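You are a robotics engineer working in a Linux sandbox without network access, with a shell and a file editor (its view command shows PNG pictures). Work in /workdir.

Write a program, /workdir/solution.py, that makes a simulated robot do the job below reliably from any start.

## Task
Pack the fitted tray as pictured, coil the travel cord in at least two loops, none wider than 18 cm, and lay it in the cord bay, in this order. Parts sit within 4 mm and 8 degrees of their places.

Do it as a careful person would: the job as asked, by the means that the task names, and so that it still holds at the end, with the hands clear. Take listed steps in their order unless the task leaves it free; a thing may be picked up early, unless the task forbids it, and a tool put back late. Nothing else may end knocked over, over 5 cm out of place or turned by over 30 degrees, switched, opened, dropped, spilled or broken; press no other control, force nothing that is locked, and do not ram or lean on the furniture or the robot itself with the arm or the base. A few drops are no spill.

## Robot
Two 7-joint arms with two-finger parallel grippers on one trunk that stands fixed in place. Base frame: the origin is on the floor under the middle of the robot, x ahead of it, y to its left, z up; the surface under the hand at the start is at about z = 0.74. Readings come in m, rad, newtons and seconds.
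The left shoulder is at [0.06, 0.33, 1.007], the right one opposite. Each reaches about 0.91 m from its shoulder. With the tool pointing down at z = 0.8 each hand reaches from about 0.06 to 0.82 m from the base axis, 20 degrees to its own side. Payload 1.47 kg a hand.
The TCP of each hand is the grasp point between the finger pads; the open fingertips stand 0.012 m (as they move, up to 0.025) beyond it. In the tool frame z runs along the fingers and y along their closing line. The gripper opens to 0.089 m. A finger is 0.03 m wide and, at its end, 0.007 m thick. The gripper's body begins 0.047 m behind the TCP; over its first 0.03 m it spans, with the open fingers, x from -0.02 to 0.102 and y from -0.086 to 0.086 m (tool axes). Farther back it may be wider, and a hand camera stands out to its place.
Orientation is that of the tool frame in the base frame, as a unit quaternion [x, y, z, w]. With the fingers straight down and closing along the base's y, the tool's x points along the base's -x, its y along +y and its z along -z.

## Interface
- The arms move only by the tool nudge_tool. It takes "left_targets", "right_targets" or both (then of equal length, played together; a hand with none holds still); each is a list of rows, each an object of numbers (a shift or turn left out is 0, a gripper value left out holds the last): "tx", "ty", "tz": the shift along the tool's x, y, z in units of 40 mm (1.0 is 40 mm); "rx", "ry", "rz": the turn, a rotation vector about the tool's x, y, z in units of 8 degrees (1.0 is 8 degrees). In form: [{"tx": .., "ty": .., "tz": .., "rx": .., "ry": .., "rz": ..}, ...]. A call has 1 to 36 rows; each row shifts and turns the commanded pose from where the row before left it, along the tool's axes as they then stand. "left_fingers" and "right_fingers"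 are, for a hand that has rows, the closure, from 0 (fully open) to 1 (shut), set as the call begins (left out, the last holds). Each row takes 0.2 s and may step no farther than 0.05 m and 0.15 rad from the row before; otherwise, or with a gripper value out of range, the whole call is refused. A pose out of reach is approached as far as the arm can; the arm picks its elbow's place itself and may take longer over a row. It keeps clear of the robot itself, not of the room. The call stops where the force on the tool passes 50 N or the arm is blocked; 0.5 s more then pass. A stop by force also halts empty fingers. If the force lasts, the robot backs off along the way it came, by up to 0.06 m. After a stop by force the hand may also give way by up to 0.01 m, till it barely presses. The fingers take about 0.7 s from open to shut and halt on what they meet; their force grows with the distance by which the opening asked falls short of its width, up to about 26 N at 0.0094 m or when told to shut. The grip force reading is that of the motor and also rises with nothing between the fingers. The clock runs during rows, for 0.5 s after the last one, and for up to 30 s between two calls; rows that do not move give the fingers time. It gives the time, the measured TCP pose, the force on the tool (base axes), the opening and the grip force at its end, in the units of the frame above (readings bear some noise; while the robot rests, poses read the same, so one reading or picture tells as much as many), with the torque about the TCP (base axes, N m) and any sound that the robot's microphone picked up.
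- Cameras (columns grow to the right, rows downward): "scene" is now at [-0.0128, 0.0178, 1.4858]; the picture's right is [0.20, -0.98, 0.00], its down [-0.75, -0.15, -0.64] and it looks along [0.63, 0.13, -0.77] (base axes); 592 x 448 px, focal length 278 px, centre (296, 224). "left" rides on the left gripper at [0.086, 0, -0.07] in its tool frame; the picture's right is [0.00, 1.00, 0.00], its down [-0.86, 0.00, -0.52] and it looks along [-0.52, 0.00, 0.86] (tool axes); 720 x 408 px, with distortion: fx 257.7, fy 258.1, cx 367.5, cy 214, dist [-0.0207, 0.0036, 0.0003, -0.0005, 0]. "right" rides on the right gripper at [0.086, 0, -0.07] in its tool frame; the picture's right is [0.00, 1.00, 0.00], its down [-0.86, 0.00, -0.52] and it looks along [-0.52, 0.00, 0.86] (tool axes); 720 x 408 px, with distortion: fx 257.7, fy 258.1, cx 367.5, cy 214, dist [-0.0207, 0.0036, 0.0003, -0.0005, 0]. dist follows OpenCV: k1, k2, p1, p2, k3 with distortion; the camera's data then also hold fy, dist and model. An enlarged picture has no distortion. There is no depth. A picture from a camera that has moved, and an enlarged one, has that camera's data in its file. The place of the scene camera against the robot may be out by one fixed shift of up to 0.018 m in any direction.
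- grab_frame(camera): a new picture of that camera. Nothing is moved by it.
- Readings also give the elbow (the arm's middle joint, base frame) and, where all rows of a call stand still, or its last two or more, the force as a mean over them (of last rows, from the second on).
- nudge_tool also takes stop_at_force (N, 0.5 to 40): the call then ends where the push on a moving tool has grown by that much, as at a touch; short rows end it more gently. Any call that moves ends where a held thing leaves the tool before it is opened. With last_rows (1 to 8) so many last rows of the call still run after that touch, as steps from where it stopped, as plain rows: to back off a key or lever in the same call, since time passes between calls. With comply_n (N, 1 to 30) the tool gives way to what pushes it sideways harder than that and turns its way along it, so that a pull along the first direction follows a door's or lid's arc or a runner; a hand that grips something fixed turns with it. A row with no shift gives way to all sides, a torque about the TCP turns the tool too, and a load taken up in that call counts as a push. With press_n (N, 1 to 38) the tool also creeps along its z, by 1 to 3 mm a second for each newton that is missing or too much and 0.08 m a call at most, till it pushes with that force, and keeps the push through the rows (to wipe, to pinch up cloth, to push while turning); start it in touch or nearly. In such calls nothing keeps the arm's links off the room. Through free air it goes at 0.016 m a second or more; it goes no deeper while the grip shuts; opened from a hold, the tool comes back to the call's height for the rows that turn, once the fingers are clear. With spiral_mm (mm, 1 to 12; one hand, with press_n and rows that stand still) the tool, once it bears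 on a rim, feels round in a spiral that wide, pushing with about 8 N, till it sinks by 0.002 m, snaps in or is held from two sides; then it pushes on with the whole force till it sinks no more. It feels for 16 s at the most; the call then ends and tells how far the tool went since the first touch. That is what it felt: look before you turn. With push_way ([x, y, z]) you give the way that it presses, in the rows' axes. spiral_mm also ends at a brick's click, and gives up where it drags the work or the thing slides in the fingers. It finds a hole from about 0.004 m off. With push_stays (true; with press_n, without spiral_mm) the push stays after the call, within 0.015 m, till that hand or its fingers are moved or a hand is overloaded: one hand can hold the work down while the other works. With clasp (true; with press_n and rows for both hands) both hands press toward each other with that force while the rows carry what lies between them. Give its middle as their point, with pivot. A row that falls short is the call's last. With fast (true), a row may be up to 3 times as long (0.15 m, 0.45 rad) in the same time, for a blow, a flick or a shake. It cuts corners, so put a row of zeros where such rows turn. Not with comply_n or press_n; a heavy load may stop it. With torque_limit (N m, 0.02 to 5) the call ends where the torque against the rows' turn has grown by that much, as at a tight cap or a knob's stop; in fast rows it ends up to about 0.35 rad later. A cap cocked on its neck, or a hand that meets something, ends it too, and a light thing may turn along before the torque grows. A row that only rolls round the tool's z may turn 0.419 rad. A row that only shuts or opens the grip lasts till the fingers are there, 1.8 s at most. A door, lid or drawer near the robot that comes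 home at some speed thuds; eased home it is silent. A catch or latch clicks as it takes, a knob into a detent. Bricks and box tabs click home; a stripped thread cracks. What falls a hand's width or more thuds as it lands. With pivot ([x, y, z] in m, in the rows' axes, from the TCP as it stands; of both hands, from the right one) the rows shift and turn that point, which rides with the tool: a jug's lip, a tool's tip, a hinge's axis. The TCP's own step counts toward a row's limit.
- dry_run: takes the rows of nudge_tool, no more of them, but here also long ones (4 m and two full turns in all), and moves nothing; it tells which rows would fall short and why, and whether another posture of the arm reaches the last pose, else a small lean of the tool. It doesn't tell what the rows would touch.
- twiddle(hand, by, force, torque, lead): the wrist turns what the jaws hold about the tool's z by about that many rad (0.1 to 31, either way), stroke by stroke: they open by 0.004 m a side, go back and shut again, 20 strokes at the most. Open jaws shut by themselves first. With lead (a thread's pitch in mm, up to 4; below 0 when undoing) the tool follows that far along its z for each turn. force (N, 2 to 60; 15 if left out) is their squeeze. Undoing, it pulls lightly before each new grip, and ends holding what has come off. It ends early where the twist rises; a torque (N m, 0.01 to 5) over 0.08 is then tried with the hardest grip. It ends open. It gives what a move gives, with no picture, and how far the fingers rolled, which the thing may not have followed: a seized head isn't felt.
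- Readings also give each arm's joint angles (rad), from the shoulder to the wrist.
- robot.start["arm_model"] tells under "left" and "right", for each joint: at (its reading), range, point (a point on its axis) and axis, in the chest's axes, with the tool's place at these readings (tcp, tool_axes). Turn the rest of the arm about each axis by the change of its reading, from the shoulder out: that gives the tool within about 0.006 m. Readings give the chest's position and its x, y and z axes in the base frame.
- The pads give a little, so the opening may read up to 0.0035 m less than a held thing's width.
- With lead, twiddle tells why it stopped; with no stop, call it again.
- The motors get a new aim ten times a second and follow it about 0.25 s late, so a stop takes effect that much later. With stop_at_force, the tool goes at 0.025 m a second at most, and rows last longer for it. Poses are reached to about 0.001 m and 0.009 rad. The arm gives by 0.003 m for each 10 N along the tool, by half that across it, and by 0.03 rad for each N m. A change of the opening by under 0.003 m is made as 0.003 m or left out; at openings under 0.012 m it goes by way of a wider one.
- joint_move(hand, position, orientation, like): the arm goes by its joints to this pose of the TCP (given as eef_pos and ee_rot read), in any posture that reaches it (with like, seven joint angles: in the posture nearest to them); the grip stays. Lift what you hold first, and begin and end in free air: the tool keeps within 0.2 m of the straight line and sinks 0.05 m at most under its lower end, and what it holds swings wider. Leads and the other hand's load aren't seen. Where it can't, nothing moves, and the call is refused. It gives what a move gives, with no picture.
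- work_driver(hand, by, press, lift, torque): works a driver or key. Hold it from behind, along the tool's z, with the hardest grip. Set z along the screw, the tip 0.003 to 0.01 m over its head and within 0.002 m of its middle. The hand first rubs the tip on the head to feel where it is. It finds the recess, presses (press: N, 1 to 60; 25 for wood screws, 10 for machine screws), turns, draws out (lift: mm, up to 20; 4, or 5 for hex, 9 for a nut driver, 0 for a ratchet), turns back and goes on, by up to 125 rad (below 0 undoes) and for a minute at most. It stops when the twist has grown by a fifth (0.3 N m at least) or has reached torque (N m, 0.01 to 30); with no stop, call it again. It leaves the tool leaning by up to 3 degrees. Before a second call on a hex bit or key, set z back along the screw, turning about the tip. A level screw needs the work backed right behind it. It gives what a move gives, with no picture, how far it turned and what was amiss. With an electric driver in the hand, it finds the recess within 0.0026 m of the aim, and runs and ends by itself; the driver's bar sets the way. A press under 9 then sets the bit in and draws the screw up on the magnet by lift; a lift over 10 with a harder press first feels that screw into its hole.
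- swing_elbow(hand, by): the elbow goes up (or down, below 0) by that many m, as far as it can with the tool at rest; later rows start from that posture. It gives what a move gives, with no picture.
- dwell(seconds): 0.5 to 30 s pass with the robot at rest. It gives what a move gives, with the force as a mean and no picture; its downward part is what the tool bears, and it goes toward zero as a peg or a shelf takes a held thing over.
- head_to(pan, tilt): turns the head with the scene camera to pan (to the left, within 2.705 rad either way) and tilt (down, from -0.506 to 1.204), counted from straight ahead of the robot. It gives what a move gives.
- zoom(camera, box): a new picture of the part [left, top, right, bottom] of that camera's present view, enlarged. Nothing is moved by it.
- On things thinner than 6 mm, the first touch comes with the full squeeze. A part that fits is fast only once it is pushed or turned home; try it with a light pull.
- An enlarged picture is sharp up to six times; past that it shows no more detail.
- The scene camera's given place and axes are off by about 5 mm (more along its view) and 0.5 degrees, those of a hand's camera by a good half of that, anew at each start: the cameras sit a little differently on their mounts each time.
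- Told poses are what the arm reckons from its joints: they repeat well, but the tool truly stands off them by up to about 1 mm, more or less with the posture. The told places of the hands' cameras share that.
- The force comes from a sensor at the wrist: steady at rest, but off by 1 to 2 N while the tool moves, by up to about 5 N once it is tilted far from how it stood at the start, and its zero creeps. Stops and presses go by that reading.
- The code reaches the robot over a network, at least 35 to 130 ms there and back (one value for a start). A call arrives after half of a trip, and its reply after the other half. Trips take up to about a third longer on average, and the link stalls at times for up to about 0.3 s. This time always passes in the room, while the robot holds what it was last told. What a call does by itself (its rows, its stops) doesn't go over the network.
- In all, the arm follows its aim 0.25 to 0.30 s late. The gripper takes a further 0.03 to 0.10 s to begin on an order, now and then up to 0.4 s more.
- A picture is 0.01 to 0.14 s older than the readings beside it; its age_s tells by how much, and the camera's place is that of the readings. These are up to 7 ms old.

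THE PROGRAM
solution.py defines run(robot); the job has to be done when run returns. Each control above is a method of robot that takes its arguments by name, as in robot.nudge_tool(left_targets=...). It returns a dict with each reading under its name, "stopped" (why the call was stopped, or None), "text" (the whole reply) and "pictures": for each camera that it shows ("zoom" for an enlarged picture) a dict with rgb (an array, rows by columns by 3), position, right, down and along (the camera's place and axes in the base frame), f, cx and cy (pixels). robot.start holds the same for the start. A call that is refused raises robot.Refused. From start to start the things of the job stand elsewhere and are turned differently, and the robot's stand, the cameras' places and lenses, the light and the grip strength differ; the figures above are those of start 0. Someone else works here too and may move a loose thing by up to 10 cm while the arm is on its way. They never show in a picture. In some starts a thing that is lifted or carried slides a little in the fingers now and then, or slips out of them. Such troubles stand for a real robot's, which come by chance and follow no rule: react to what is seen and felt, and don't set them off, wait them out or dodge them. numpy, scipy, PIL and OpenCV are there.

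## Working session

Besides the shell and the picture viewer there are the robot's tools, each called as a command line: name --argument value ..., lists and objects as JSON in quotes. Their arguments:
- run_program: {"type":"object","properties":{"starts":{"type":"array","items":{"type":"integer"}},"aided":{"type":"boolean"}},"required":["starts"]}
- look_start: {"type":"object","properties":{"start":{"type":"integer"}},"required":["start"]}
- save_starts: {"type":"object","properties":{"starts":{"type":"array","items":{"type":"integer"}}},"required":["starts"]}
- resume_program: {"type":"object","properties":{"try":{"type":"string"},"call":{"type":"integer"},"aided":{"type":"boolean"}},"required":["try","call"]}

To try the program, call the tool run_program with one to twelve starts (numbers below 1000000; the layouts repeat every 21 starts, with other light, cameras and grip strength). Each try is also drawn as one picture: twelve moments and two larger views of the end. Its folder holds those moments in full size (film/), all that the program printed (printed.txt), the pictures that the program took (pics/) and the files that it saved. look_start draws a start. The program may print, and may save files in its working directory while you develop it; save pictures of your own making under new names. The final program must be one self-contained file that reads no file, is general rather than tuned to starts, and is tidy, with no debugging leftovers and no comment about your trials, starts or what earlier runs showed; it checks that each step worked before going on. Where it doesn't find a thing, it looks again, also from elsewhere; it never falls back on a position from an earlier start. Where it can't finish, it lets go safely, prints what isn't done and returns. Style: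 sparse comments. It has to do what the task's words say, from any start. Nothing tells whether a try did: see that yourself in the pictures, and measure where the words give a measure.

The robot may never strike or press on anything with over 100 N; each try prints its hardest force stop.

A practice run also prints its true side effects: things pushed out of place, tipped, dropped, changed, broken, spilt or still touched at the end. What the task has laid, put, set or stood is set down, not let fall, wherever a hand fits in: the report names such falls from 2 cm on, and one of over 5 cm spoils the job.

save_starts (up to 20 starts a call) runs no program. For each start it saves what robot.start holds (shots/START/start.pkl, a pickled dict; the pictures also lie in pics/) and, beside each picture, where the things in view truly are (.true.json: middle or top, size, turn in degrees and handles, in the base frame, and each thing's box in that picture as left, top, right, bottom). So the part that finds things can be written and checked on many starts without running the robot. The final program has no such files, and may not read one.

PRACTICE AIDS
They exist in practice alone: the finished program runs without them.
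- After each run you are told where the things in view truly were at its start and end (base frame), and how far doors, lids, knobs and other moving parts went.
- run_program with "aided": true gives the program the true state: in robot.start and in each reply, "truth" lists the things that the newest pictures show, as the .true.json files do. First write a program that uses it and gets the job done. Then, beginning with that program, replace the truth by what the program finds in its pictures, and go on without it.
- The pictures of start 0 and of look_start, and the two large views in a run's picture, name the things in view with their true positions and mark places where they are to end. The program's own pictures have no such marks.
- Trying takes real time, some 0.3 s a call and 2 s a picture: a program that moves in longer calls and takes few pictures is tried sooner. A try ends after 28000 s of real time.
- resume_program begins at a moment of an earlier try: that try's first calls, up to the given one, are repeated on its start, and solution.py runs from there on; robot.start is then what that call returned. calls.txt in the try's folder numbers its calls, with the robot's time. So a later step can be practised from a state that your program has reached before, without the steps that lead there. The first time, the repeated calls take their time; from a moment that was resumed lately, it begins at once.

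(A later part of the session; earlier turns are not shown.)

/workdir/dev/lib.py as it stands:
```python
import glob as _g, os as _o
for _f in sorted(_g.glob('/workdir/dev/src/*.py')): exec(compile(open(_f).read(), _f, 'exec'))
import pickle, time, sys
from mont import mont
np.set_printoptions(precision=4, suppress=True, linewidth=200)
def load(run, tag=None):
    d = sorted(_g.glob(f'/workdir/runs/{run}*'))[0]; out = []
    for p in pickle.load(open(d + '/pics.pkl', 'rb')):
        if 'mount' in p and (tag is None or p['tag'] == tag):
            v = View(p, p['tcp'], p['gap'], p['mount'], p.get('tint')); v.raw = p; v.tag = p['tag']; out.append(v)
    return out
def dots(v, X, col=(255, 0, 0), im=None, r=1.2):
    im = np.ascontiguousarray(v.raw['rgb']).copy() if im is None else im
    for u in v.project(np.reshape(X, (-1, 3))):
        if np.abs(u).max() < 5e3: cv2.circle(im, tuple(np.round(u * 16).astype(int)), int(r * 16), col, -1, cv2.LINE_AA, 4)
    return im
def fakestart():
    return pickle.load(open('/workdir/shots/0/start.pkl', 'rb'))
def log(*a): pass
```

```bash
cd /workdir && cat dev/t_p.py; cat dev/e_big.py; cat dev/e_all.py; cat dev/mk.sh
```

```text
import sys; sys.path.insert(0,'/workdir/dev')
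from lib import *
ims=[]
for item in sys.argv[1].split():
    run,idx=item.split(':'); vs=load(run)
    for i in eval('['+idx+']'):
        im=np.ascontiguousarray(vs[i].raw['rgb']).copy(); cv2.putText(im,f'{run[-2:]} {i}',(5,25),0,.8,(255,0,0),2); ims.append(im)
mont(ims,int(sys.argv[2]),size=int(sys.argv[3]))
_run=run
def run(robot):
    import traceback
    global Coiler, PINCH_AT, INTO_BAY
    shim(robot); b=Coiler(robot); spy(b); C=Coiler; Coiler=lambda r: b; co=b.coil
    kind=int(abs(robot.start['left_eef_pos'][0]*1e4)+abs(robot.start['right_eef_pos'][1]*1e4))%4
    old=PINCH_AT, INTO_BAY
    PINCH_AT=(.59,.605,.655,.627)[kind]
    INTO_BAY=INTO_BAY+vec((0,.008,.008,.016)[kind],0,0,(0,-8,-8,-15)[kind],0,0)
    def coil(): keep(b); log('PACKED at call', NCALL[0]); log('TROUBLE KIND', kind); return co()
    b.coil=coil
    try: _run(robot)
    except Exception: print(traceback.format_exc()[-600:])
    finally: Coiler=C; PINCH_AT,INTO_BAY=old; dump(); keep(b)
_run=run
def run(robot):
    import traceback
    global Coiler
    shim(robot); b=Coiler(robot); spy(b); C=Coiler; Coiler=lambda r: b; co=b.coil
    def coil(): keep(b); log('PACKED at call', NCALL[0]); return co()
    b.coil=coil
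    try: _run(robot)
    except Exception: print(traceback.format_exc()[-600:])
    finally: Coiler=C; dump(); keep(b)
#!/bin/sh
cd /workdir; cat dev/src/*.py dev/shim.py "$@" > solution.py; python3 -m py_compile solution.py
```

```bash
cd /workdir && python3 dev/t_p.py "065_start102:118,122,128,134 065_start110:126,130,136,140 065_start103:133,139,145,151" 4 480
```

```text
(no output)
```

View /tmp/a.png

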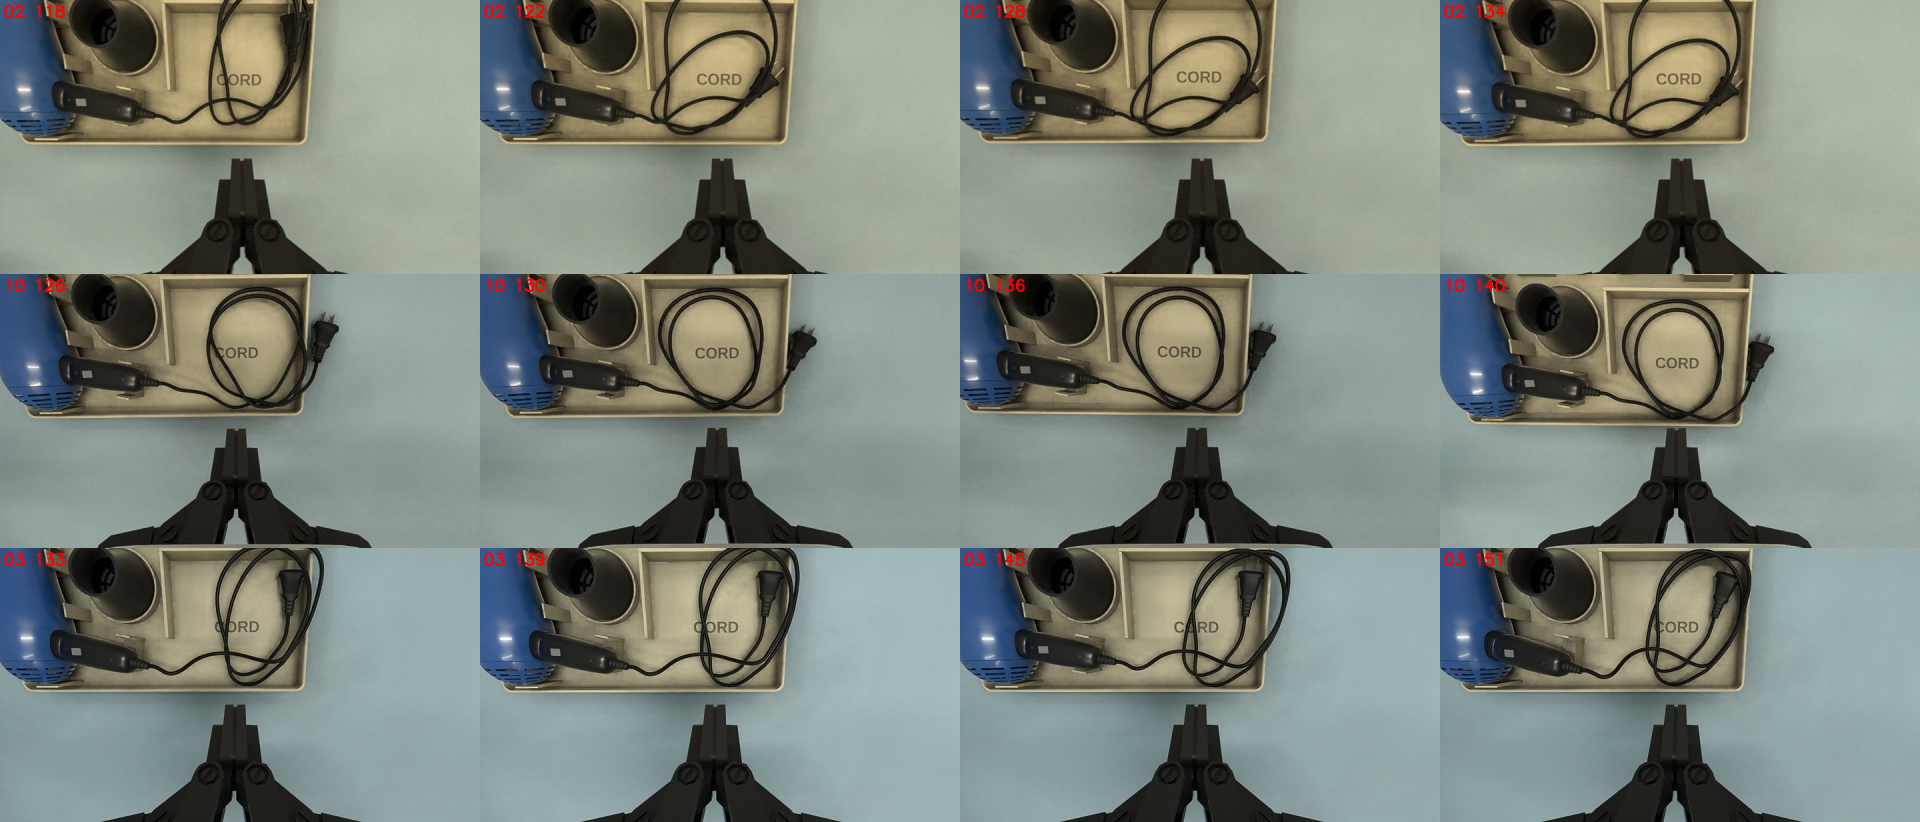

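```bash
cd /workdir && python3 dev/t_p.py "065_start102:119,120,121,123,124,127 065_start110:131,132,135 065_start103:152,155,163" 3 640; grep -n "RIM\|^BAY\|^FLOOR\|^HOVER\|^CORD_" dev/src/*.py | grep -v 62_coil | head -20
```

```text
dev/src/00_head.py:14:FLOOR = TABLE + 0.005
dev/src/00_head.py:15:RIM = TABLE + 0.0288
dev/src/35_tray.py:19:        z = RIM if inner or eye[:2] @ way < np.abs(way) @ TRAY_HALF else TABLE
dev/src/35_tray.py:26:            line((0.0452 + sign * 0.0018, -0.17), (0.0452 + sign * 0.0018, -0.02), RIM, (sign, 0))
dev/src/35_tray.py:27:            line((-0.045, -0.0102 + sign * 0.0018), (0.035, -0.0102 + sign * 0.0018), RIM, (0, sign))
dev/src/35_tray.py:96:            offsets = find_edges(image, uv, normals, reach * max(1, view.scale(from_tray(x, UP * RIM)) / 800), True)
dev/src/58_pack.py:7:BAY = vec(-0.039, -0.098, FLOOR)
dev/src/58_pack.py:8:BAY_HALF = vec(0.080, 0.084)
dev/src/58_pack.py:10:HOVER = 0.06
dev/src/58_pack.py:12:CRADLE_RIM = resample(vec((-0.124, 0.025, RIM), (-0.124, 0.187, RIM), (0.05, 0.187, RIM)), 0.001)
dev/src/58_pack.py:293:        if name == "cap" and plan.goal[2, 3] > RIM:
dev/src/58_pack.py:334:        under = covered(views, from_tray(self.room.tray, CRADLE_RIM), self.others(None))
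dev/src/60_trace.py:3:CORD_LENGTH = 1.10
dev/src/60_trace.py:4:CORD_STEP = 0.01
```

View /tmp/a.png

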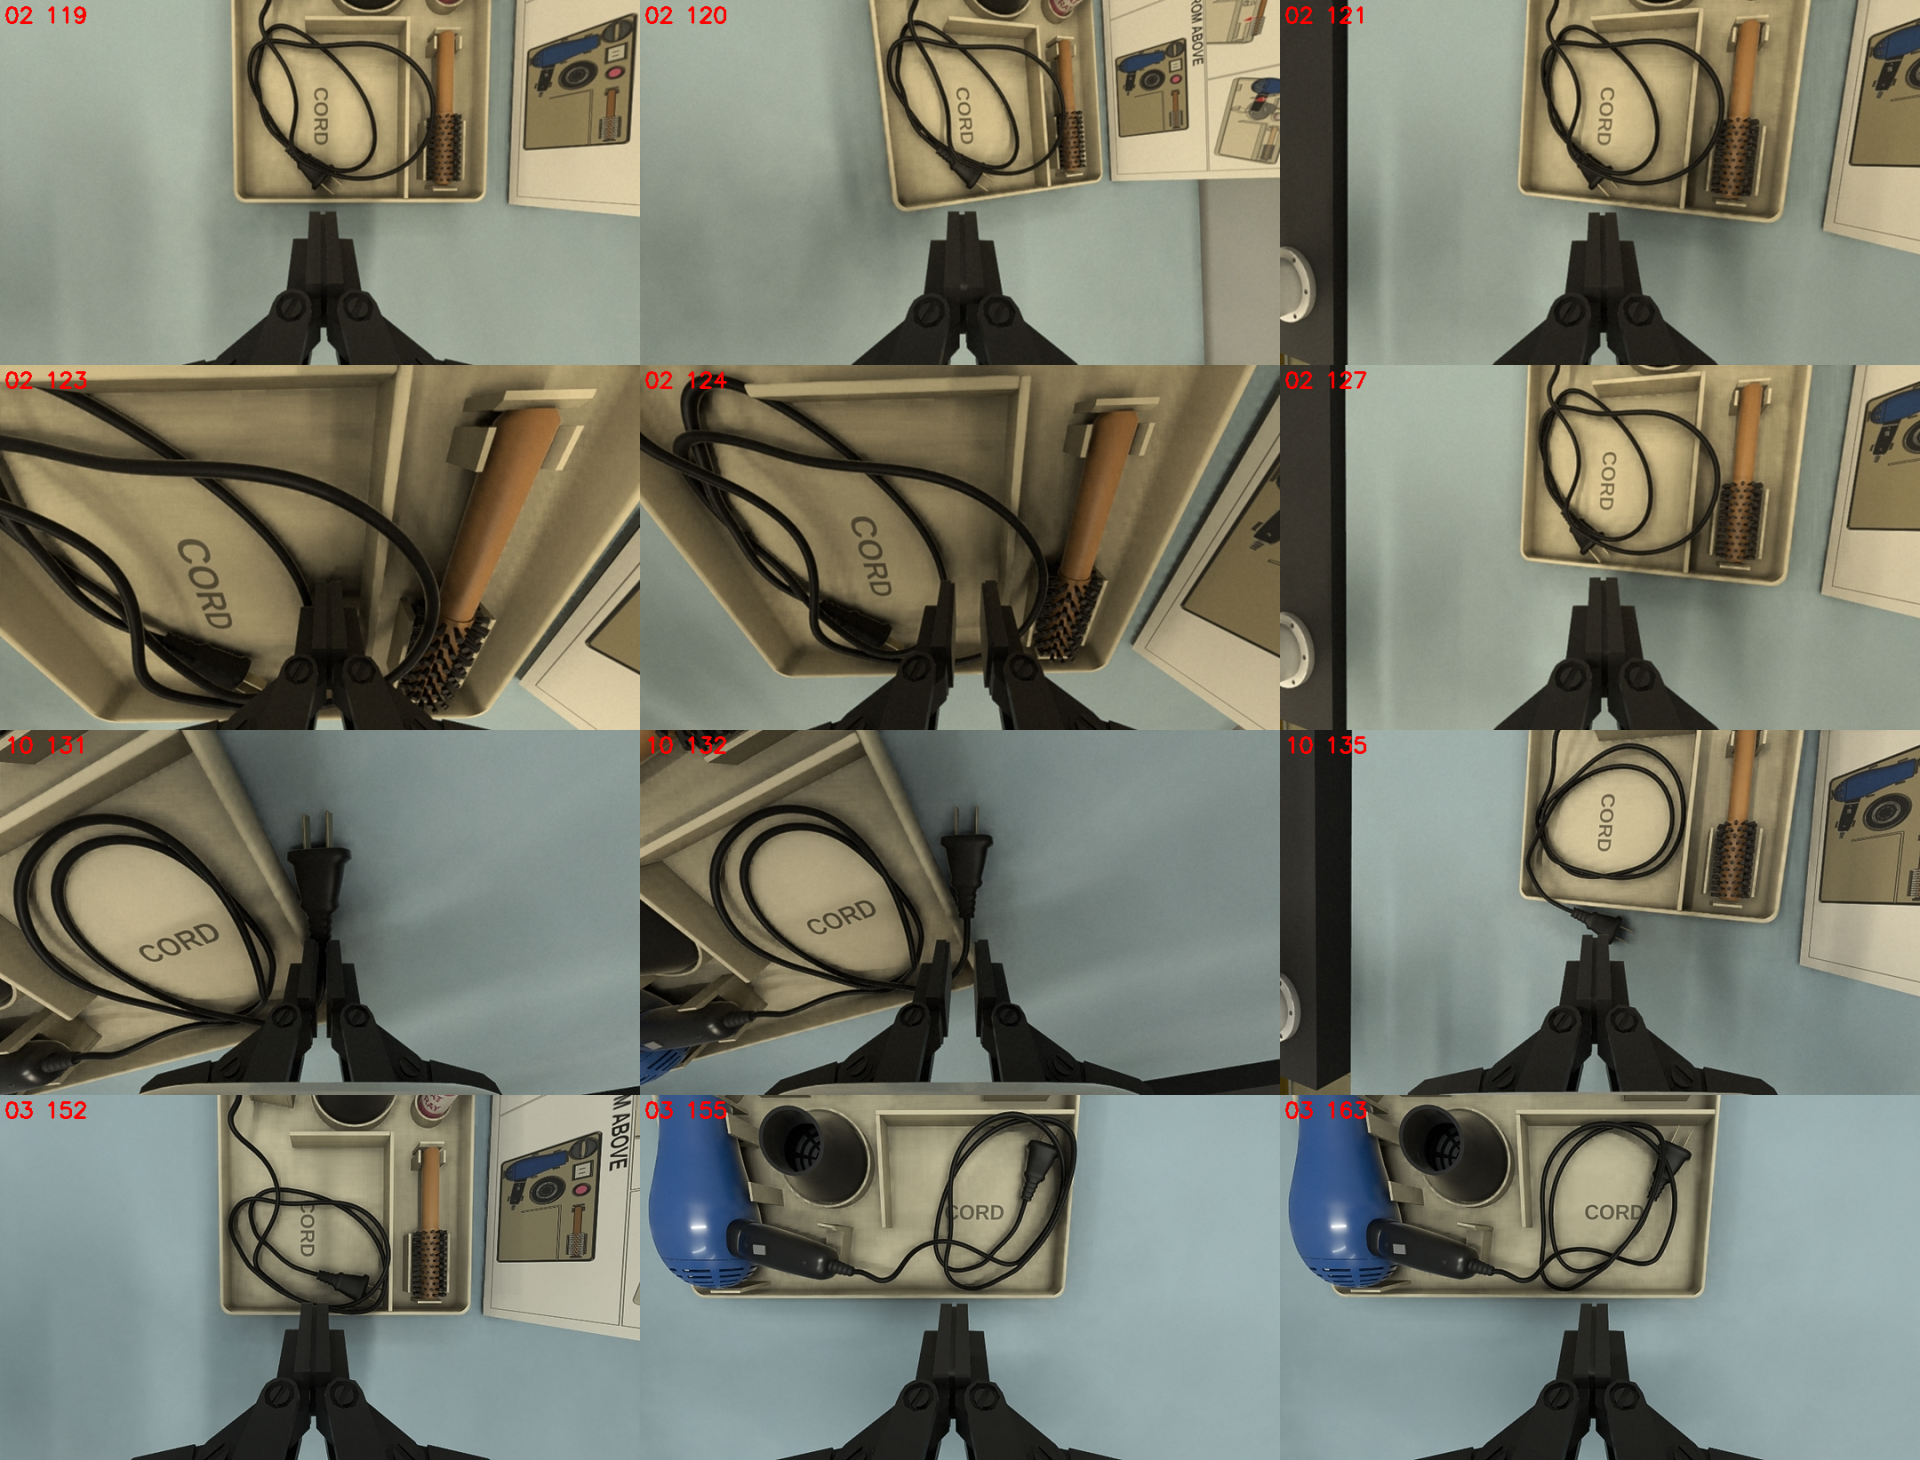

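```bash
cd /workdir && python3 dev/t_p.py "065_start103:145,146,147,151" 2 900; grep -n "" runs/065_start103/calls.txt | tail -130 | cut -c1-110 | head -5; ls runs/065_start103/film
```

```text
525:525 897.1 s zoom
526:526 897.2 s zoom
527:527 900.0 s joint_move
528:528 907.0 s nudge_tool
529:529 907.1 s zoom
00_0s.png
01_48s.png
02_95s.png
03_140s.png
04_202s.png
05_282s.png
06_353s.png
07_490s.png
08_670s.png
09_826s.png
10_967s.png
11_1145s.png
```

View /tmp/a.png

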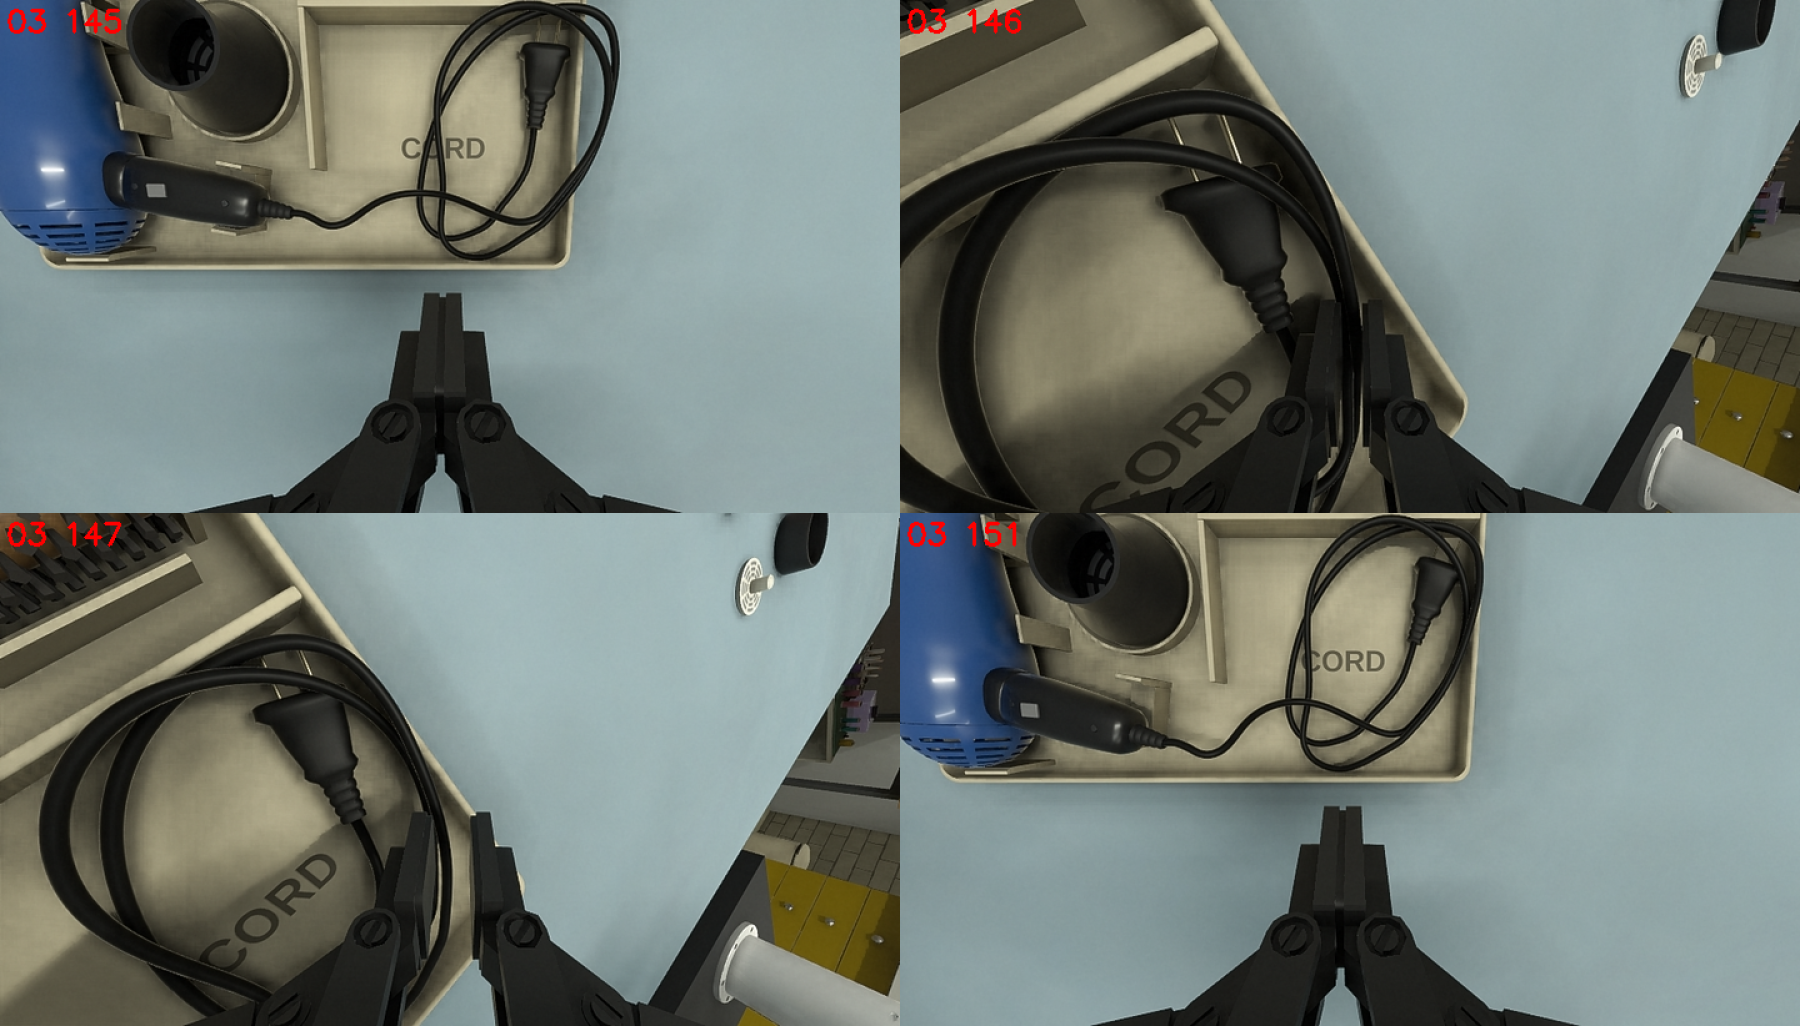

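```bash
cd /workdir && cat dev/src/50_room.py; sed -n 1,30p dev/src/58_pack.py; cat dev/ed.py; cat dev/lib.py | head -60
```

```text
# ---------------------------------------------------------------- what stands in the way

CELL = 0.004
CORNER = vec(-0.3, -0.9)
CELLS = np.mgrid[0:400, 0:420, 0:1][..., 0].transpose(1, 2, 0) * CELL + [*CORNER, TABLE]
TALL = 2.0
TRAY_BLOCKS = [  # x from, x to, y from, y to and height in mm, in the tray's frame
    (-125, 125, -188, 188, 5), (-125, -121, -188, 188, 29), (121, 125, -188, 188, 29), (-125, 125, -188, -184, 29),
    (-125, 125, 184, 188, 29), (43, 47, -188, -8, 29), (-55, 47, -12, -8, 29), (-35, 55, 3, 93, 18),
    (62, 118, 9, 180, 18), (71, 99, -37, -17, 24), (63, 106, -177, -105, 24), (21, 38, 109, 171, 43),
    (-33, -17, 98, 180, 43), (-118, -112, 125, 155, 43), (-98, -53, 30, 54, 43)]


def stamp(heights, pieces):
    """Raise a height map to the tops of these convex pieces."""
    for piece in pieces:
        hull = cv2.convexHull(((piece[:, :2] - CORNER)[:, ::-1] / CELL * 8).round().astype(np.int32))
        layer = cv2.fillConvexPoly(np.zeros_like(heights), hull, float(piece[:, 2].max()), shift=3)
        np.maximum(heights, layer, out=heights)
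    return heights


def hand_points(gap):
    """Points on the fingers, and on the rest of the hand, in tool axes."""
    tip, half, across = tip_depth(gap), gap / 2, np.linspace(-0.014, 0.014, 5)
    fingers = np.r_[box_points(across, (half, half + 0.007), (tip, tip - 0.008, tip - 0.016)),
                    box_points(across, (half, half + 0.007, half + 0.014), np.arange(tip - 0.024, -0.035, -0.008))]
    body = np.concatenate([
        box_points((-0.018, 0, 0.018), np.linspace(0, 0.6 * half + 0.055, 5), (-0.047, -0.07)),
        box_points((0.04, 0.06, 0.08, 0.1), (0.01, 0.028), (-0.047, -0.07, -0.09)),
        (0.042 * yawed(np.linspace(0, np.pi, 7))[:, None, :, 0] - np.outer(np.arange(0.08, 0.2, 0.022), UP)).reshape(-1, 3)])
    return [np.r_[points, points * [1, -1, 1]] for points in (fingers, body)]


class Relief:
    """A height map that tells how far things stay above it."""

    def __init__(self, heights):
        self.maps = {0: heights}

    def at(self, points, radius=0):
        if radius not in self.maps:
            self.maps[radius] = cv2.dilate(self.maps[0], disc(radius / CELL))
        i = np.clip(((points[..., :2] - CORNER) / CELL).round().astype(int), 0, np.array(CELLS.shape[:2]) - 1)
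        return self.maps[radius][i[..., 0], i[..., 1]]

    def above(self, p, R, points, radius):
        points = p[..., None, :] + points @ np.swapaxes(R, -1, -2)
        return (points[..., 2] - self.at(points, radius)).min(-1)

    def hand(self, p, R, gap, radius):
        fingers, body = hand_points(gap)
        return np.minimum(self.above(p, R, fingers, radius), self.above(p, R, body, radius + 0.008) - 0.004)

    def arm(self, joints):
        elbow, wrist = joints[:, 3:4], np.concatenate([joints[:, 5:], (joints[:, 3:4] + joints[:, 5:6]) / 2], 1)
        return np.min([(points[..., 2] - self.at(points, r)).min(1) - r for points, r in ((elbow, 0.09), (wrist, 0.06))], 0)


class Room:
    """The tray, the parts, and a height map of everything else."""

    def __init__(self):
        self.tray, self.parts = None, {}
        self.seen = np.full(CELLS.shape[:2], TABLE, np.float32)
        self.walls = np.zeros(CELLS.shape[:2], bool)

    def carve(self, views, where):
        """Keep standing only what hides the bare table in all of these views."""
        bare = [cv2.GaussianBlur(coat(view, "table"), (0, 0), 0.7) for view in views]
        cells = np.argwhere(where & (CELLS[..., 0] > self.tray[0] - 0.36) & ~self.walls & ~self.on_tray(CELLS, 0.006))
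        for z in np.r_[np.arange(TABLE, 0.83, 0.005), np.arange(0.83, 1.0, 0.015), TALL]:
            points = CELLS[tuple(cells.T)] + (min(z, 1.0) - TABLE) * UP
            values = np.array([sample(image, view.project(points)) for view, image in zip(views, bare)])
            free = (values > 0.7).any(0)
            known = free | (np.isfinite(values).sum(0) >= 2) | (z > TABLE)
            self.seen[tuple(cells[known].T)] = z
            cells = cells[known & ~free]
            if not len(cells):
                break

    def on_tray(self, points, margin=0.0):
        return (np.abs(to_tray(self.tray, points)[..., :2]) < TRAY_HALF + margin).all(-1)

    def tray_pieces(self):
        return [from_tray(self.tray, box_points(b[:2], b[2:4], b[4:]) / 1000) + TABLE * UP for b in TRAY_BLOCKS]

    def find_walls(self):
        x, y, _ = np.moveaxis(CELLS - [*self.tray[:2], 0], -1, 0)
        tall = self.seen == TALL
        left = (tall[np.abs(x[:, 0] - 0.1) < 0.15].mean(0) > 0.85) & (y[0] > 0.3)
        back = (tall[:, np.abs(y[0] + 0.35) < 0.12].mean(1) > 0.85) & (x[:, 0] > 0.2)
        self.walls = (left.cumsum() > 0) | (back.cumsum() > 0)[:, None]

    def forget(self, name):
        """Take a known part out of the height map; its own shape stands for it."""
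        if name in self.parts:
            footprint = stamp(np.zeros_like(self.seen), placed(name, self.parts[name]))
            self.seen[cv2.dilate(footprint, disc(8 if name == "dryer" else 3)) > 0] = TABLE

    def relief(self, without=None):
        heights = self.seen.copy()
        if self.tray is None:
            return Relief(heights)
        tall, run = heights == TALL, np.zeros_like(heights)
        for i in range(1, len(run)):
            run[i] = (run[i - 1] + CELL) * (heights[i] > TABLE + 0.05)
        behind = np.abs(CELLS[..., 1] - self.tray[1]) < 0.25
        leaning = TABLE + np.maximum(0.015 + 1.2 * run, 0.1 * ~behind)  # leaflets lean back
        heights[tall] = leaning[tall]
        heights[self.walls] = TALL
        stamp(heights, self.tray_pieces())
        for name, T in self.parts.items():
            if name != without:
                stamp(heights, placed(name, T))
        return Relief(heights)


# ---------------------------------------------------------------- packing

PLACES = {  # x, y, height and yaw in the tray's frame
    "diffuser": (0.010, 0.048, 0.005, 0), "nozzle": (0.090, 0.150, 0.005, 90), "adapter": (0.090, 0.085, 0.005, 90),
    "spray": (0.090, 0.028, 0.005, 0), "cap": (0.090, 0.028, 0.0543, 0), "brush": (0.085, -0.096, 0.005, -90),
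    "dryer": (-0.1106, 0.139, 0.041, 0)}
BAY = vec(-0.039, -0.098, FLOOR)
BAY_HALF = vec(0.080, 0.084)
SPARE_SPOTS = box_points((-0.18, -0.09, 0, 0.08), (-0.27, -0.34, -0.41), [TABLE])
HOVER = 0.06
DRYER_DETOUR = vec((-0.125, 0.27, 0.81), (-0.245, 0.19, 0.81), (-0.25, -0.08, 0.81))  # draws its cord off the tray
CRADLE_RIM = resample(vec((-0.124, 0.025, RIM), (-0.124, 0.187, RIM), (0.05, 0.187, RIM)), 0.001)
OPENING = 0.013
FEELING = np.r_[[vec(0, 0, 0)], 0.003 * yawed(np.arange(6) * np.pi / 3)[:, :, 0]]
ANY = range(0, 360, 12)
HOLDS = {  # headings of the hand on the upright part, the width gripped, and how low the fingers go
    "diffuser": [(ANY, 0.051, 0.037)],
    "nozzle": [((90, 270), 0.056, 0.028)],
    "adapter": [((0, 180), 0.032, 0.027), ((90, 270), 0.038, 0.027)],
    "spray": [(ANY, 0.028, 0.022)],
    "cap": [(ANY, 0.028, 0.004)],
}
ROUGH_HOLDS = {"nozzle": [(ANY, 0.056, 0.003)], "adapter": [(ANY, 0.048, 0.012)]}  # good enough to fetch it
# Parts that are held off their middle may sag: the point held, the greatest angle, and the hinge at their heavy end.
Sag = collections.namedtuple("Sag", "pad most heel axis")
SAGS = {"dryer": Sag(vec(0.054, 0, 0) + 0.058 * HANDLE_WAY, 0.95, vec(0.07, 0, 0), vec(1, 0, 0)),
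        "brush": Sag(vec(-0.015, 0, 0.0155), 0.65, vec(0.073, 0, 0), vec(0, 1, 0))}
Plan = collections.namedtuple("Plan", "cost hand grip width goal twist route", defaults=[None])


class Ed:
    def __init__(s,f): s.f='/workdir/dev/src/'+f; s.s=open(s.f).read()
    def rep(s,a,b):
        assert s.s.count(a)==1,(s.s.count(a),a); s.s=s.s.replace(a,b); return s
    def between(s,a,b,new):
        i=s.s.index(a); j=s.s.index(b,i) if b else len(s.s); s.s=s.s[:i]+new+s.s[j:]; return s
    def save(s): open(s.f,'w').write(s.s)
import glob as _g, os as _o
for _f in sorted(_g.glob('/workdir/dev/src/*.py')): exec(compile(open(_f).read(), _f, 'exec'))
import pickle, time, sys
from mont import mont
np.set_printoptions(precision=4, suppress=True, linewidth=200)
def load(run, tag=None):
    d = sorted(_g.glob(f'/workdir/runs/{run}*'))[0]; out = []
    for p in pickle.load(open(d + '/pics.pkl', 'rb')):
        if 'mount' in p and (tag is None or p['tag'] == tag):
            v = View(p, p['tcp'], p['gap'], p['mount'], p.get('tint')); v.raw = p; v.tag = p['tag']; out.append(v)
    return out
def dots(v, X, col=(255, 0, 0), im=None, r=1.2):
    im = np.ascontiguousarray(v.raw['rgb']).copy() if im is None else im
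    for u in v.project(np.reshape(X, (-1, 3))):
        if np.abs(u).max() < 5e3: cv2.circle(im, tuple(np.round(u * 16).astype(int)), int(r * 16), col, -1, cv2.LINE_AA, 4)
    return im
def fakestart():
    return pickle.load(open('/workdir/shots/0/start.pkl', 'rb'))
def log(*a): pass
```

```bash
cd /workdir && grep -h '^lead' runs/065_start*/log.txt | cut -c1-120; grep -E '^(lead|straddle|strays|touch)' runs/065_start104/log.txt | cut -c1-150; grep -n "def aim" -A6 dev/src/*.py; grep -n "def headings" -A6 dev/src/*.py;  grep -n "def yawed" -A6 dev/src/*.py
```

```text
lead [41.5  5.3 16.9] 0.044 0.0043 388 #102
lead [38.1  9.9  6.3] 0.054 0.0067 503 #122
lead [34.8  8.9  3.2] 0.058 0.0064 478 #112
lead [51.3 32.7 10.8] 0.056 0.008 526 #127
lead [ 52.8 -56.7  21. ] 0.025 0.0044 477 #122
lead [ 48.8 -53.6  34.7] 0.012 0.004 502 #130
lead [ 51.2 -55.9  32.8] 0.014 0.0044 529 #138
lead [ 51.9 -53.1  43.7] 0.004 0.0044 554 #146
lead [ 60.1 -58.3  32.8] 0.012 0.0044 579 #154
lead [ 57.8 -46.9  41.1] 0.006 0.0044 606 #162
lead [ 54.1 -45.7  41.8] 0.006 0.0044 636 #170
lead [43.5 12.1 28.9] 0.036 0.0043 390 #102
lead [ 31.7 -21.1  19.4] 0.035 0.0048 419 #107
lead [42.1  8.  26.1] 0.036 0.0044 388 #102
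lead [41.6  4.9 15.5] 0.046 0.0043 440 #112
lead [40.5 17.5 10.3] 0.053 0.0077 523 #127
lead [44.  11.7 27.8] 0.036 0.0048 474 #120
lead [41.1 12.9  3.5] 0.06 0.0068 444 #114
touch 0.7402 #114
straddle -0.036 0.012 #119
touch 0.7402 #120
lead [ 52.8 -56.7  21. ] 0.025 0.0044 477 #122
straddle -0.036 0.012 #127
touch 0.7401 #128
lead [ 48.8 -53.6  34.7] 0.012 0.004 502 #130
straddle -0.036 0.012 #135
touch 0.74 #136
lead [ 51.2 -55.9  32.8] 0.014 0.0044 529 #138
straddle -0.038 0.012 #143
touch 0.7402 #144
lead [ 51.9 -53.1  43.7] 0.004 0.0044 554 #146
straddle -0.039 0.012 #151
touch 0.7399 #152
lead [ 60.1 -58.3  32.8] 0.012 0.0044 579 #154
straddle -0.059 0.012 #159
touch 0.74 #160
lead [ 57.8 -46.9  41.1] 0.006 0.0044 606 #162
straddle -0.044 0.012 #167
touch 0.74 #168
lead [ 54.1 -45.7  41.8] 0.006 0.0044 636 #170
dev/src/00_head.py:64:def aim(yaw=0.0, pitch=0.0, roll=0.0):
dev/src/00_head.py-65-    """Fingers down, tipped toward the heading yaw by pitch; at roll 0 the camera leads."""
dev/src/00_head.py-66-    return Rot.from_euler("ZYZ", [yaw, -pitch, roll]).as_matrix() @ np.diag([1.0, -1.0, -1.0])
dev/src/00_head.py-67-
dev/src/00_head.py-68-
dev/src/60_trace.py:72:def headings(cord):
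dev/src/60_trace.py-73-    return np.degrees(np.unwrap(heading(np.gradient(cord, axis=0))))
dev/src/60_trace.py-74-
dev/src/60_trace.py-75-
dev/src/60_trace.py-76-def loop_widths(cord):
dev/src/60_trace.py-77-    """The widths of the whole turns that the cord makes round its middle, counted back from its end."""
dev/src/60_trace.py-78-    angle = np.unwrap(heading(cord - cord[len(cord) // 5:].mean(0)))
dev/src/00_head.py:36:def yawed(angle):
dev/src/00_head.py-37-    return turn(np.multiply.outer(angle, UP))
dev/src/00_head.py-38-
dev/src/00_head.py-39-
dev/src/00_head.py-40-def rotvec(R):
dev/src/00_head.py-41-    return Rot.from_matrix(R).as_rotvec()
dev/src/00_head.py-42-
```

```bash
cd /workdir && python3 dev/t_p.py "065_start104:114,115,116,118,119,120,121,126,127,128,129,167" 3 640
```

```text
(no output)
```

View /tmp/a.png

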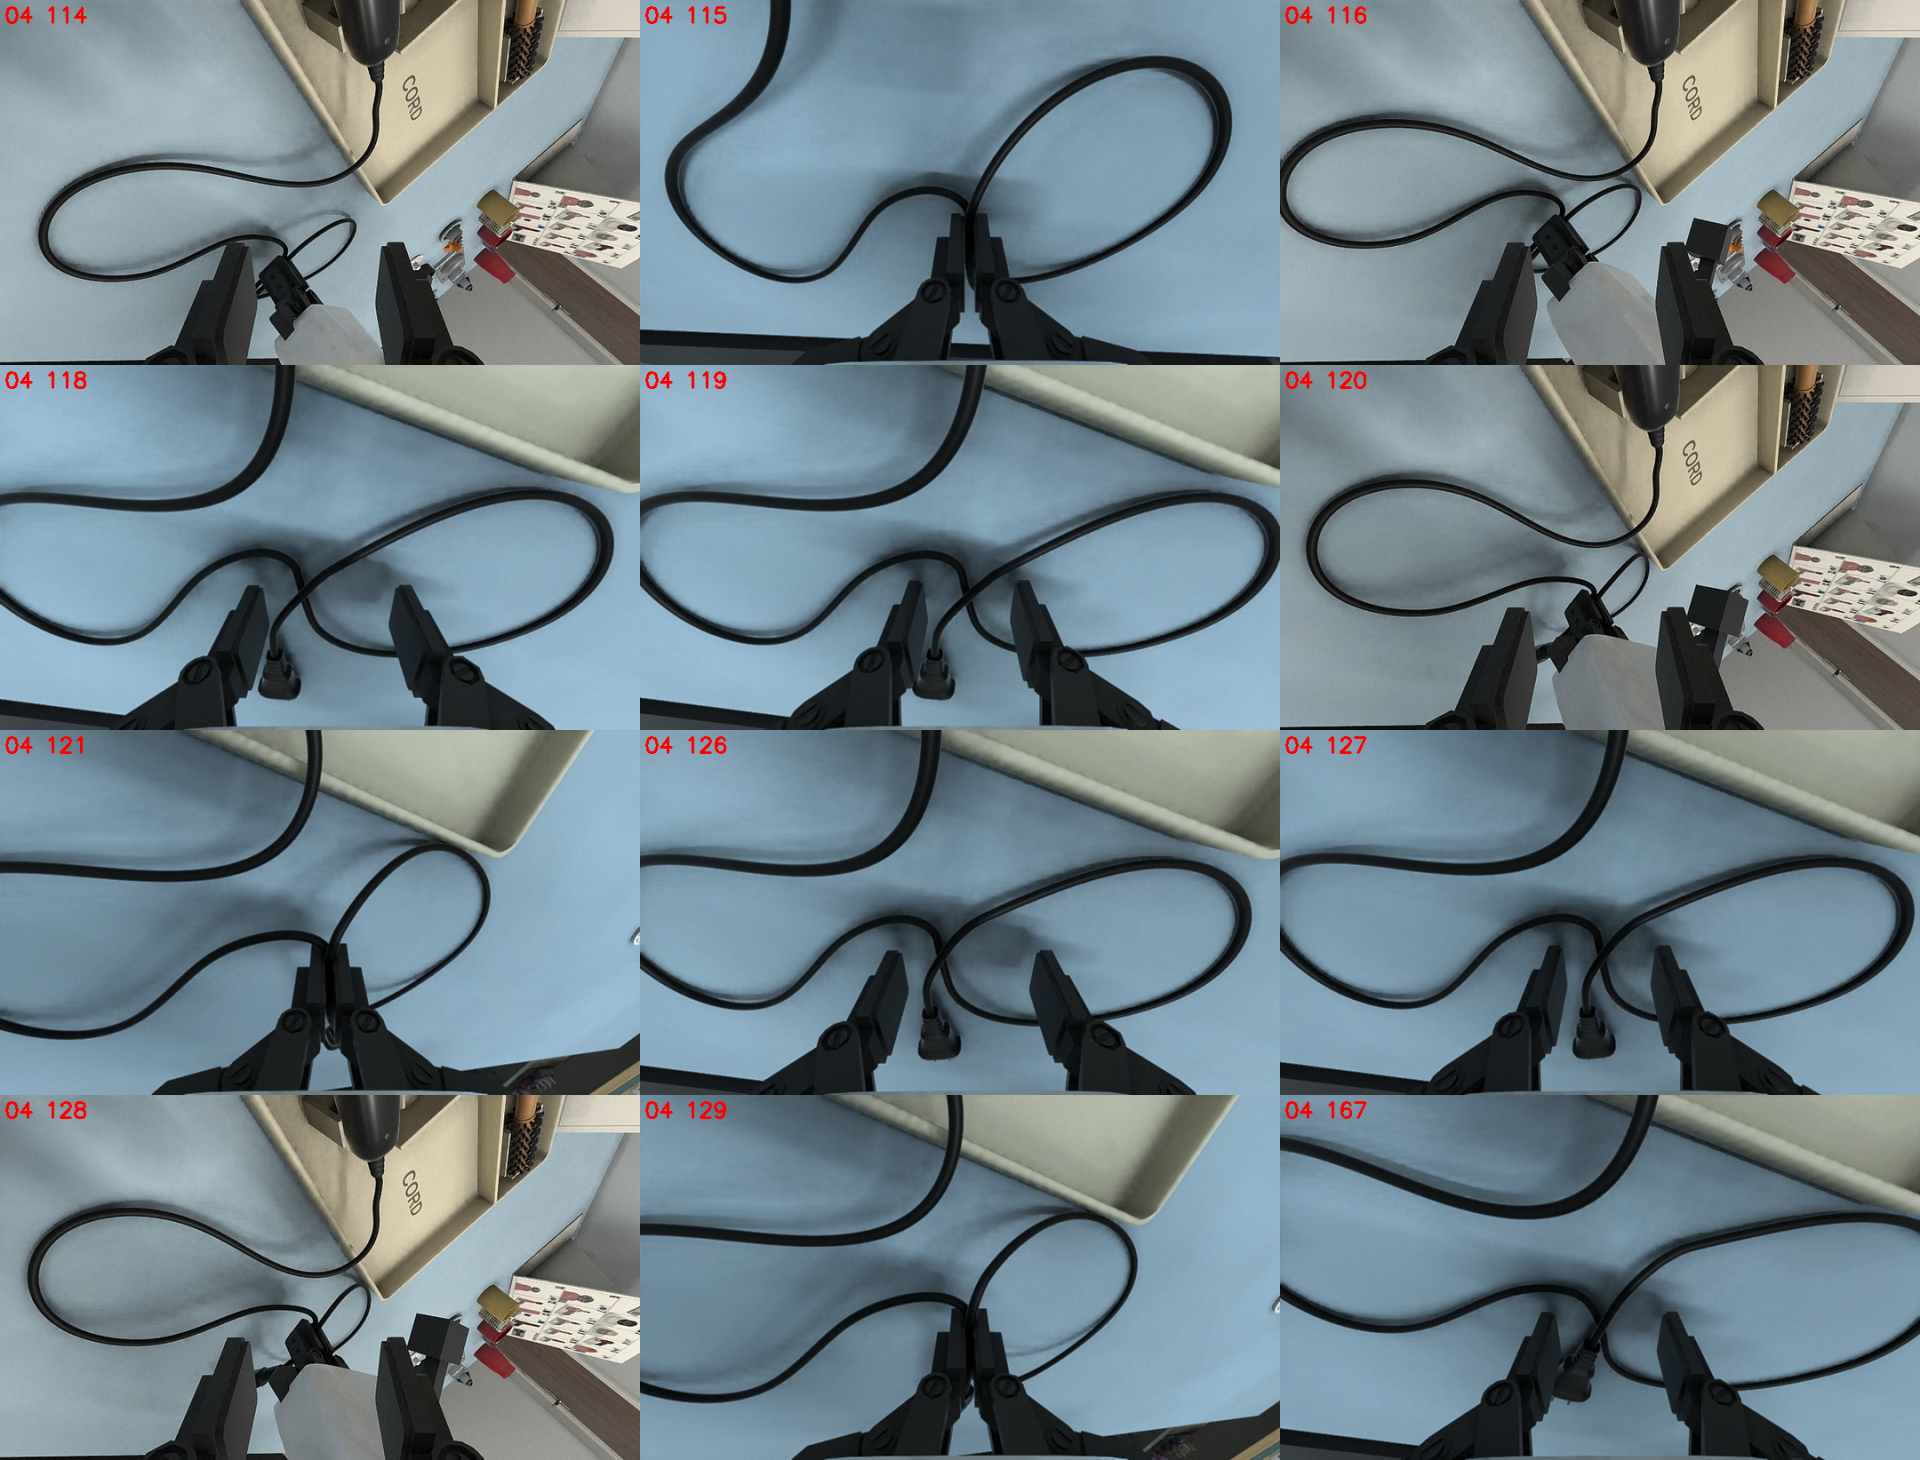

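```bash
cd /workdir && for f in runs/06[0-4]*/log.txt runs/05[5-8]*/log.txt; do echo -n "$(grep -c '^straddle' $f)/$(grep -c '^coiled' $f) "; done; echo; cat dev/src/55_move.py dev/src/90_main.py; sed -n 222,262p dev/src/62_coil.py
```

```text
1/4 1/3 1/3 1/4 1/2 1/3 1/3 1/3 1/3 1/2 0/0 1/3 1/2 1/1 6/3 1/10 1/1 2/2 1/2 1/10 1/11 7/0 1/2 1/1 0/1 0/2 0/1 0/1 0/1 0/1 0/2 0/1 0/2 0/1 0/2 0/4 0/0 0/2 0/2 0/0 0/0 0/0 0/0 0/0 0/0 0/1 0/0 0/5 0/1 0/1 0/3 0/5 0/0 0/0 0/2 0/2 0/1 0/2 0/1 0/1 0/0 0/3 0/1 0/2 0/2 0/2 0/0 0/2 0/2 0/1 
# ---------------------------------------------------------------- moving about

SAFE = 0.04


def outward(hand, p):
    return unit((p - hand.chain.shoulder) * [1, 1, 0])


class Bench:
    """Both arms in the room."""

    def __init__(self, robot):
        self.link, self.room = Link(robot), Room()
        self.hands = self.left, self.right = Hand(self.link, "left"), Hand(self.link, "right")

    def aloft(self, hand, relief, p, R, extra, q=None):
        """A pose well clear of everything that is reached from this one in a straight line."""
        gap, up = hand.gap, max(0, SAFE + extra - relief.hand(p, R, hand.gap, 0.024))
        spots = np.array([p + min(up, 0.3) * UP - pull * outward(hand, p) for pull in (0, 0.02, 0.04, 0.07, 0.1, 0.15, 0.2)])
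        angles, miss = hand.chain.inverse(spots, np.tile(R, (len(spots), 1, 1)), q, swivel=0 if q is None else q[2])
        for spot, q in zip(spots[miss < 0.001], angles[miss < 0.001]):
            line = relief.hand(np.linspace(p, spot, 12), R, gap, 0.004)
            if line.min() >= min(line[0], 0.01) - 0.001 and relief.hand(spot, R, gap, 0.024) > SAFE - 0.005:
                return spot, q
        return None

    def travel(self, hand, p, R):
        """Take the empty hand to a pose, over everything in between."""
        if np.linalg.norm(hand.p - p) < 0.004 and np.linalg.norm(rotvec(hand.R.T @ R)) < 0.03:
            return
        relief, now = self.room.relief(), hand.read("joint angles")
        for extra in (0, 0.03, 0.07, 0.12, 0.2):
            start, goal = self.aloft(hand, relief, hand.p, hand.R, extra, now), self.aloft(hand, relief, p, R, extra)
            if start is None or goal is None:
                continue
            tcp, tool, joints, _ = hand.chain.forward(np.linspace(start[1], goal[1], 20))
            if relief.hand(tcp, tool, hand.gap, 0.016).min() > SAFE - 0.015 and relief.arm(joints).min() > 0:
                if np.linalg.norm(start[0] - hand.p) > 0.002:
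                    hand.move(start[0])
                hand.jump(goal[0], R, goal[1])
                if np.linalg.norm(goal[0] - p) > 0.002 and hand.move(p, R):
                    raise Trouble(f"the {hand.side} hand was held up on its way")
                return
        raise Trouble(f"there is no clear way for the {hand.side} hand")

    def park(self, hand):
        side = 0.28 if hand is self.left else -0.45
        self.travel(hand, vec(0.33, side, 1.08), aim())

    def go(self, hand, p, R):
        """Travel with the other arm out of the way."""
        self.park(self.left if hand is self.right else self.right)
        try:
            self.travel(hand, p, R)
        except Trouble as why:
            log("via park:", why)  #D
            self.park(hand)
            self.travel(hand, p, R)

    def glance(self, hand, eye, target, facing, size=None):
        """A picture of the target from about there, or None if the hand cannot get there."""
        relief = self.room.relief()
        tries = [viewpoint(eye - pull * outward(hand, eye), target, np.radians(facing + more))
                 for pull in (0, 0.03, 0.06, 0.1, 0.15, 0.2) for more in (0, 30, -30)]
        p, R = map(np.array, zip(*tries))
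        q, miss = hand.chain.inverse(p, R)
        fine = (miss < 0.001) & (relief.hand(p, R, hand.gap, 0.024) > SAFE) & (relief.arm(hand.chain.forward(q)[2]) > 0)
        for i in np.flatnonzero(fine)[:2]:
            try:
                self.go(hand, p[i], R[i])
                return hand.look() if size is None else hand.look(target, size)
            except Trouble as why:
                log("glance:", why)  #D
        return None

    def tour(self, hand, centre, stops, size=None):
        """Pictures from several stops: (eye, target) from the centre, and the heading faced."""
        centre = vec(centre[0], centre[1], TABLE)
        views = [self.glance(hand, centre + eye, centre + [*target, 0], facing, size) for eye, target, facing in stops]
        views = [view for view in views if view is not None]
        if not views:
            raise Trouble(f"the {hand.side} hand cannot get a view")
        return views


# ---------------------------------------------------------------- the job

def withdraw(bench):
    """Set down whatever a hand still holds, and take both hands clear."""
    for hand in bench.hands:
        try:
            if hand.gap > 0.0025 and hand.read("gripper_force") > 15:
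                hand.move(vec(*hand.p[:2], PLUG_GRIP), step=0.005, stop_at_force=4)
                bench.release(hand, hand.gap + OPENING)
            bench.park(hand)
        except Trouble as trouble:
            print(trouble)


def run(robot):
    bench, done = Coiler(robot), []
    try:
        bench.survey()
        for name in ORDER:
            bench.pack(name)
            done.append(name)
        bench.coil()
        done.append("cord")
        bench.check_parts([name for name in ORDER if name != "spray"])
        print("The tray is packed and the cord is coiled in its bay.")
    except Trouble as trouble:
        print(f"Stopped because {trouble}. Not done:", ", ".join(n for n in [*ORDER, "cord"] if n not in done) or "the last check")
    finally:
        withdraw(bench)
                raise Trouble("the fingers missed the cord")
            before, force = force, hand.read("gripper_force")
            log("pinch", hand.gap, force, again)  #D
            if force < before + 2:
                break
        return force > FIRM

    def gather(self, p, R, patience):
        """Find the table with the open fingers and shut them along it toward p; work strands that lie side by side."""
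        hand, above = self.right, self.right.p
        for wider in (min(hand.gap + 0.018, FULL_GAP), None):
            hand.move(vec(*above[:2], TABLE + tip_depth(hand.gap) - 0.004), R, step=0.001, stop_at_force=3)
            ground = hand.p[2] - tip_depth(hand.gap)
            log("touch", round(ground, 4))  #D
            if wider is None or ground < TABLE + 0.0032:
                break
            hand.move(hand.p + 0.006 * UP)
            hand.fingers(wider)
        for gap in [*np.arange(hand.gap - 0.01, 0.011, -0.01), 0]:
            hand.move(vec(*p[:2], ground + tip_depth(max(gap, 0.005)) + 0.0002), R, right_fingers=1 - gap / FULL_GAP)
        p = hand.p
        for worked, (gap, twist) in enumerate(3 * WORKING):
            if self.clamp() and (hand.gap < STACKED or worked >= patience):
                return
            hand.move(p, yawed(twist) @ R, right_fingers=1 - gap / FULL_GAP)
        self.clamp()

    def pinch(self, cross):
        """Grip both strands at the crossing, with the wrist flipped so that it can turn on afterwards."""
        hand = self.right
        key = self.key(vec(*cross.point[:2], TABLE + tip_depth(0.005)), cross.heading)
        p, R = self.pose(key, True)
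        for height, swivel in ((0.16, 0.35), (0.22, 0.2), (0.13, 0.5), (0.27, 0.35)):
            q, _ = hand.chain.inverse(p + height * UP, R @ yawed(np.pi))
            q[0, 4:6] = 2.9, -q[0, 5]
            with contextlib.suppress(Trouble):
                hand.jump(p + height * UP, R, hand.chain.inverse(p + height * UP, R, q, 100, swivel)[0][0])
                break
        else:
            raise Trouble("the wrist cannot be flipped")
        hand.fingers(0.072)
```

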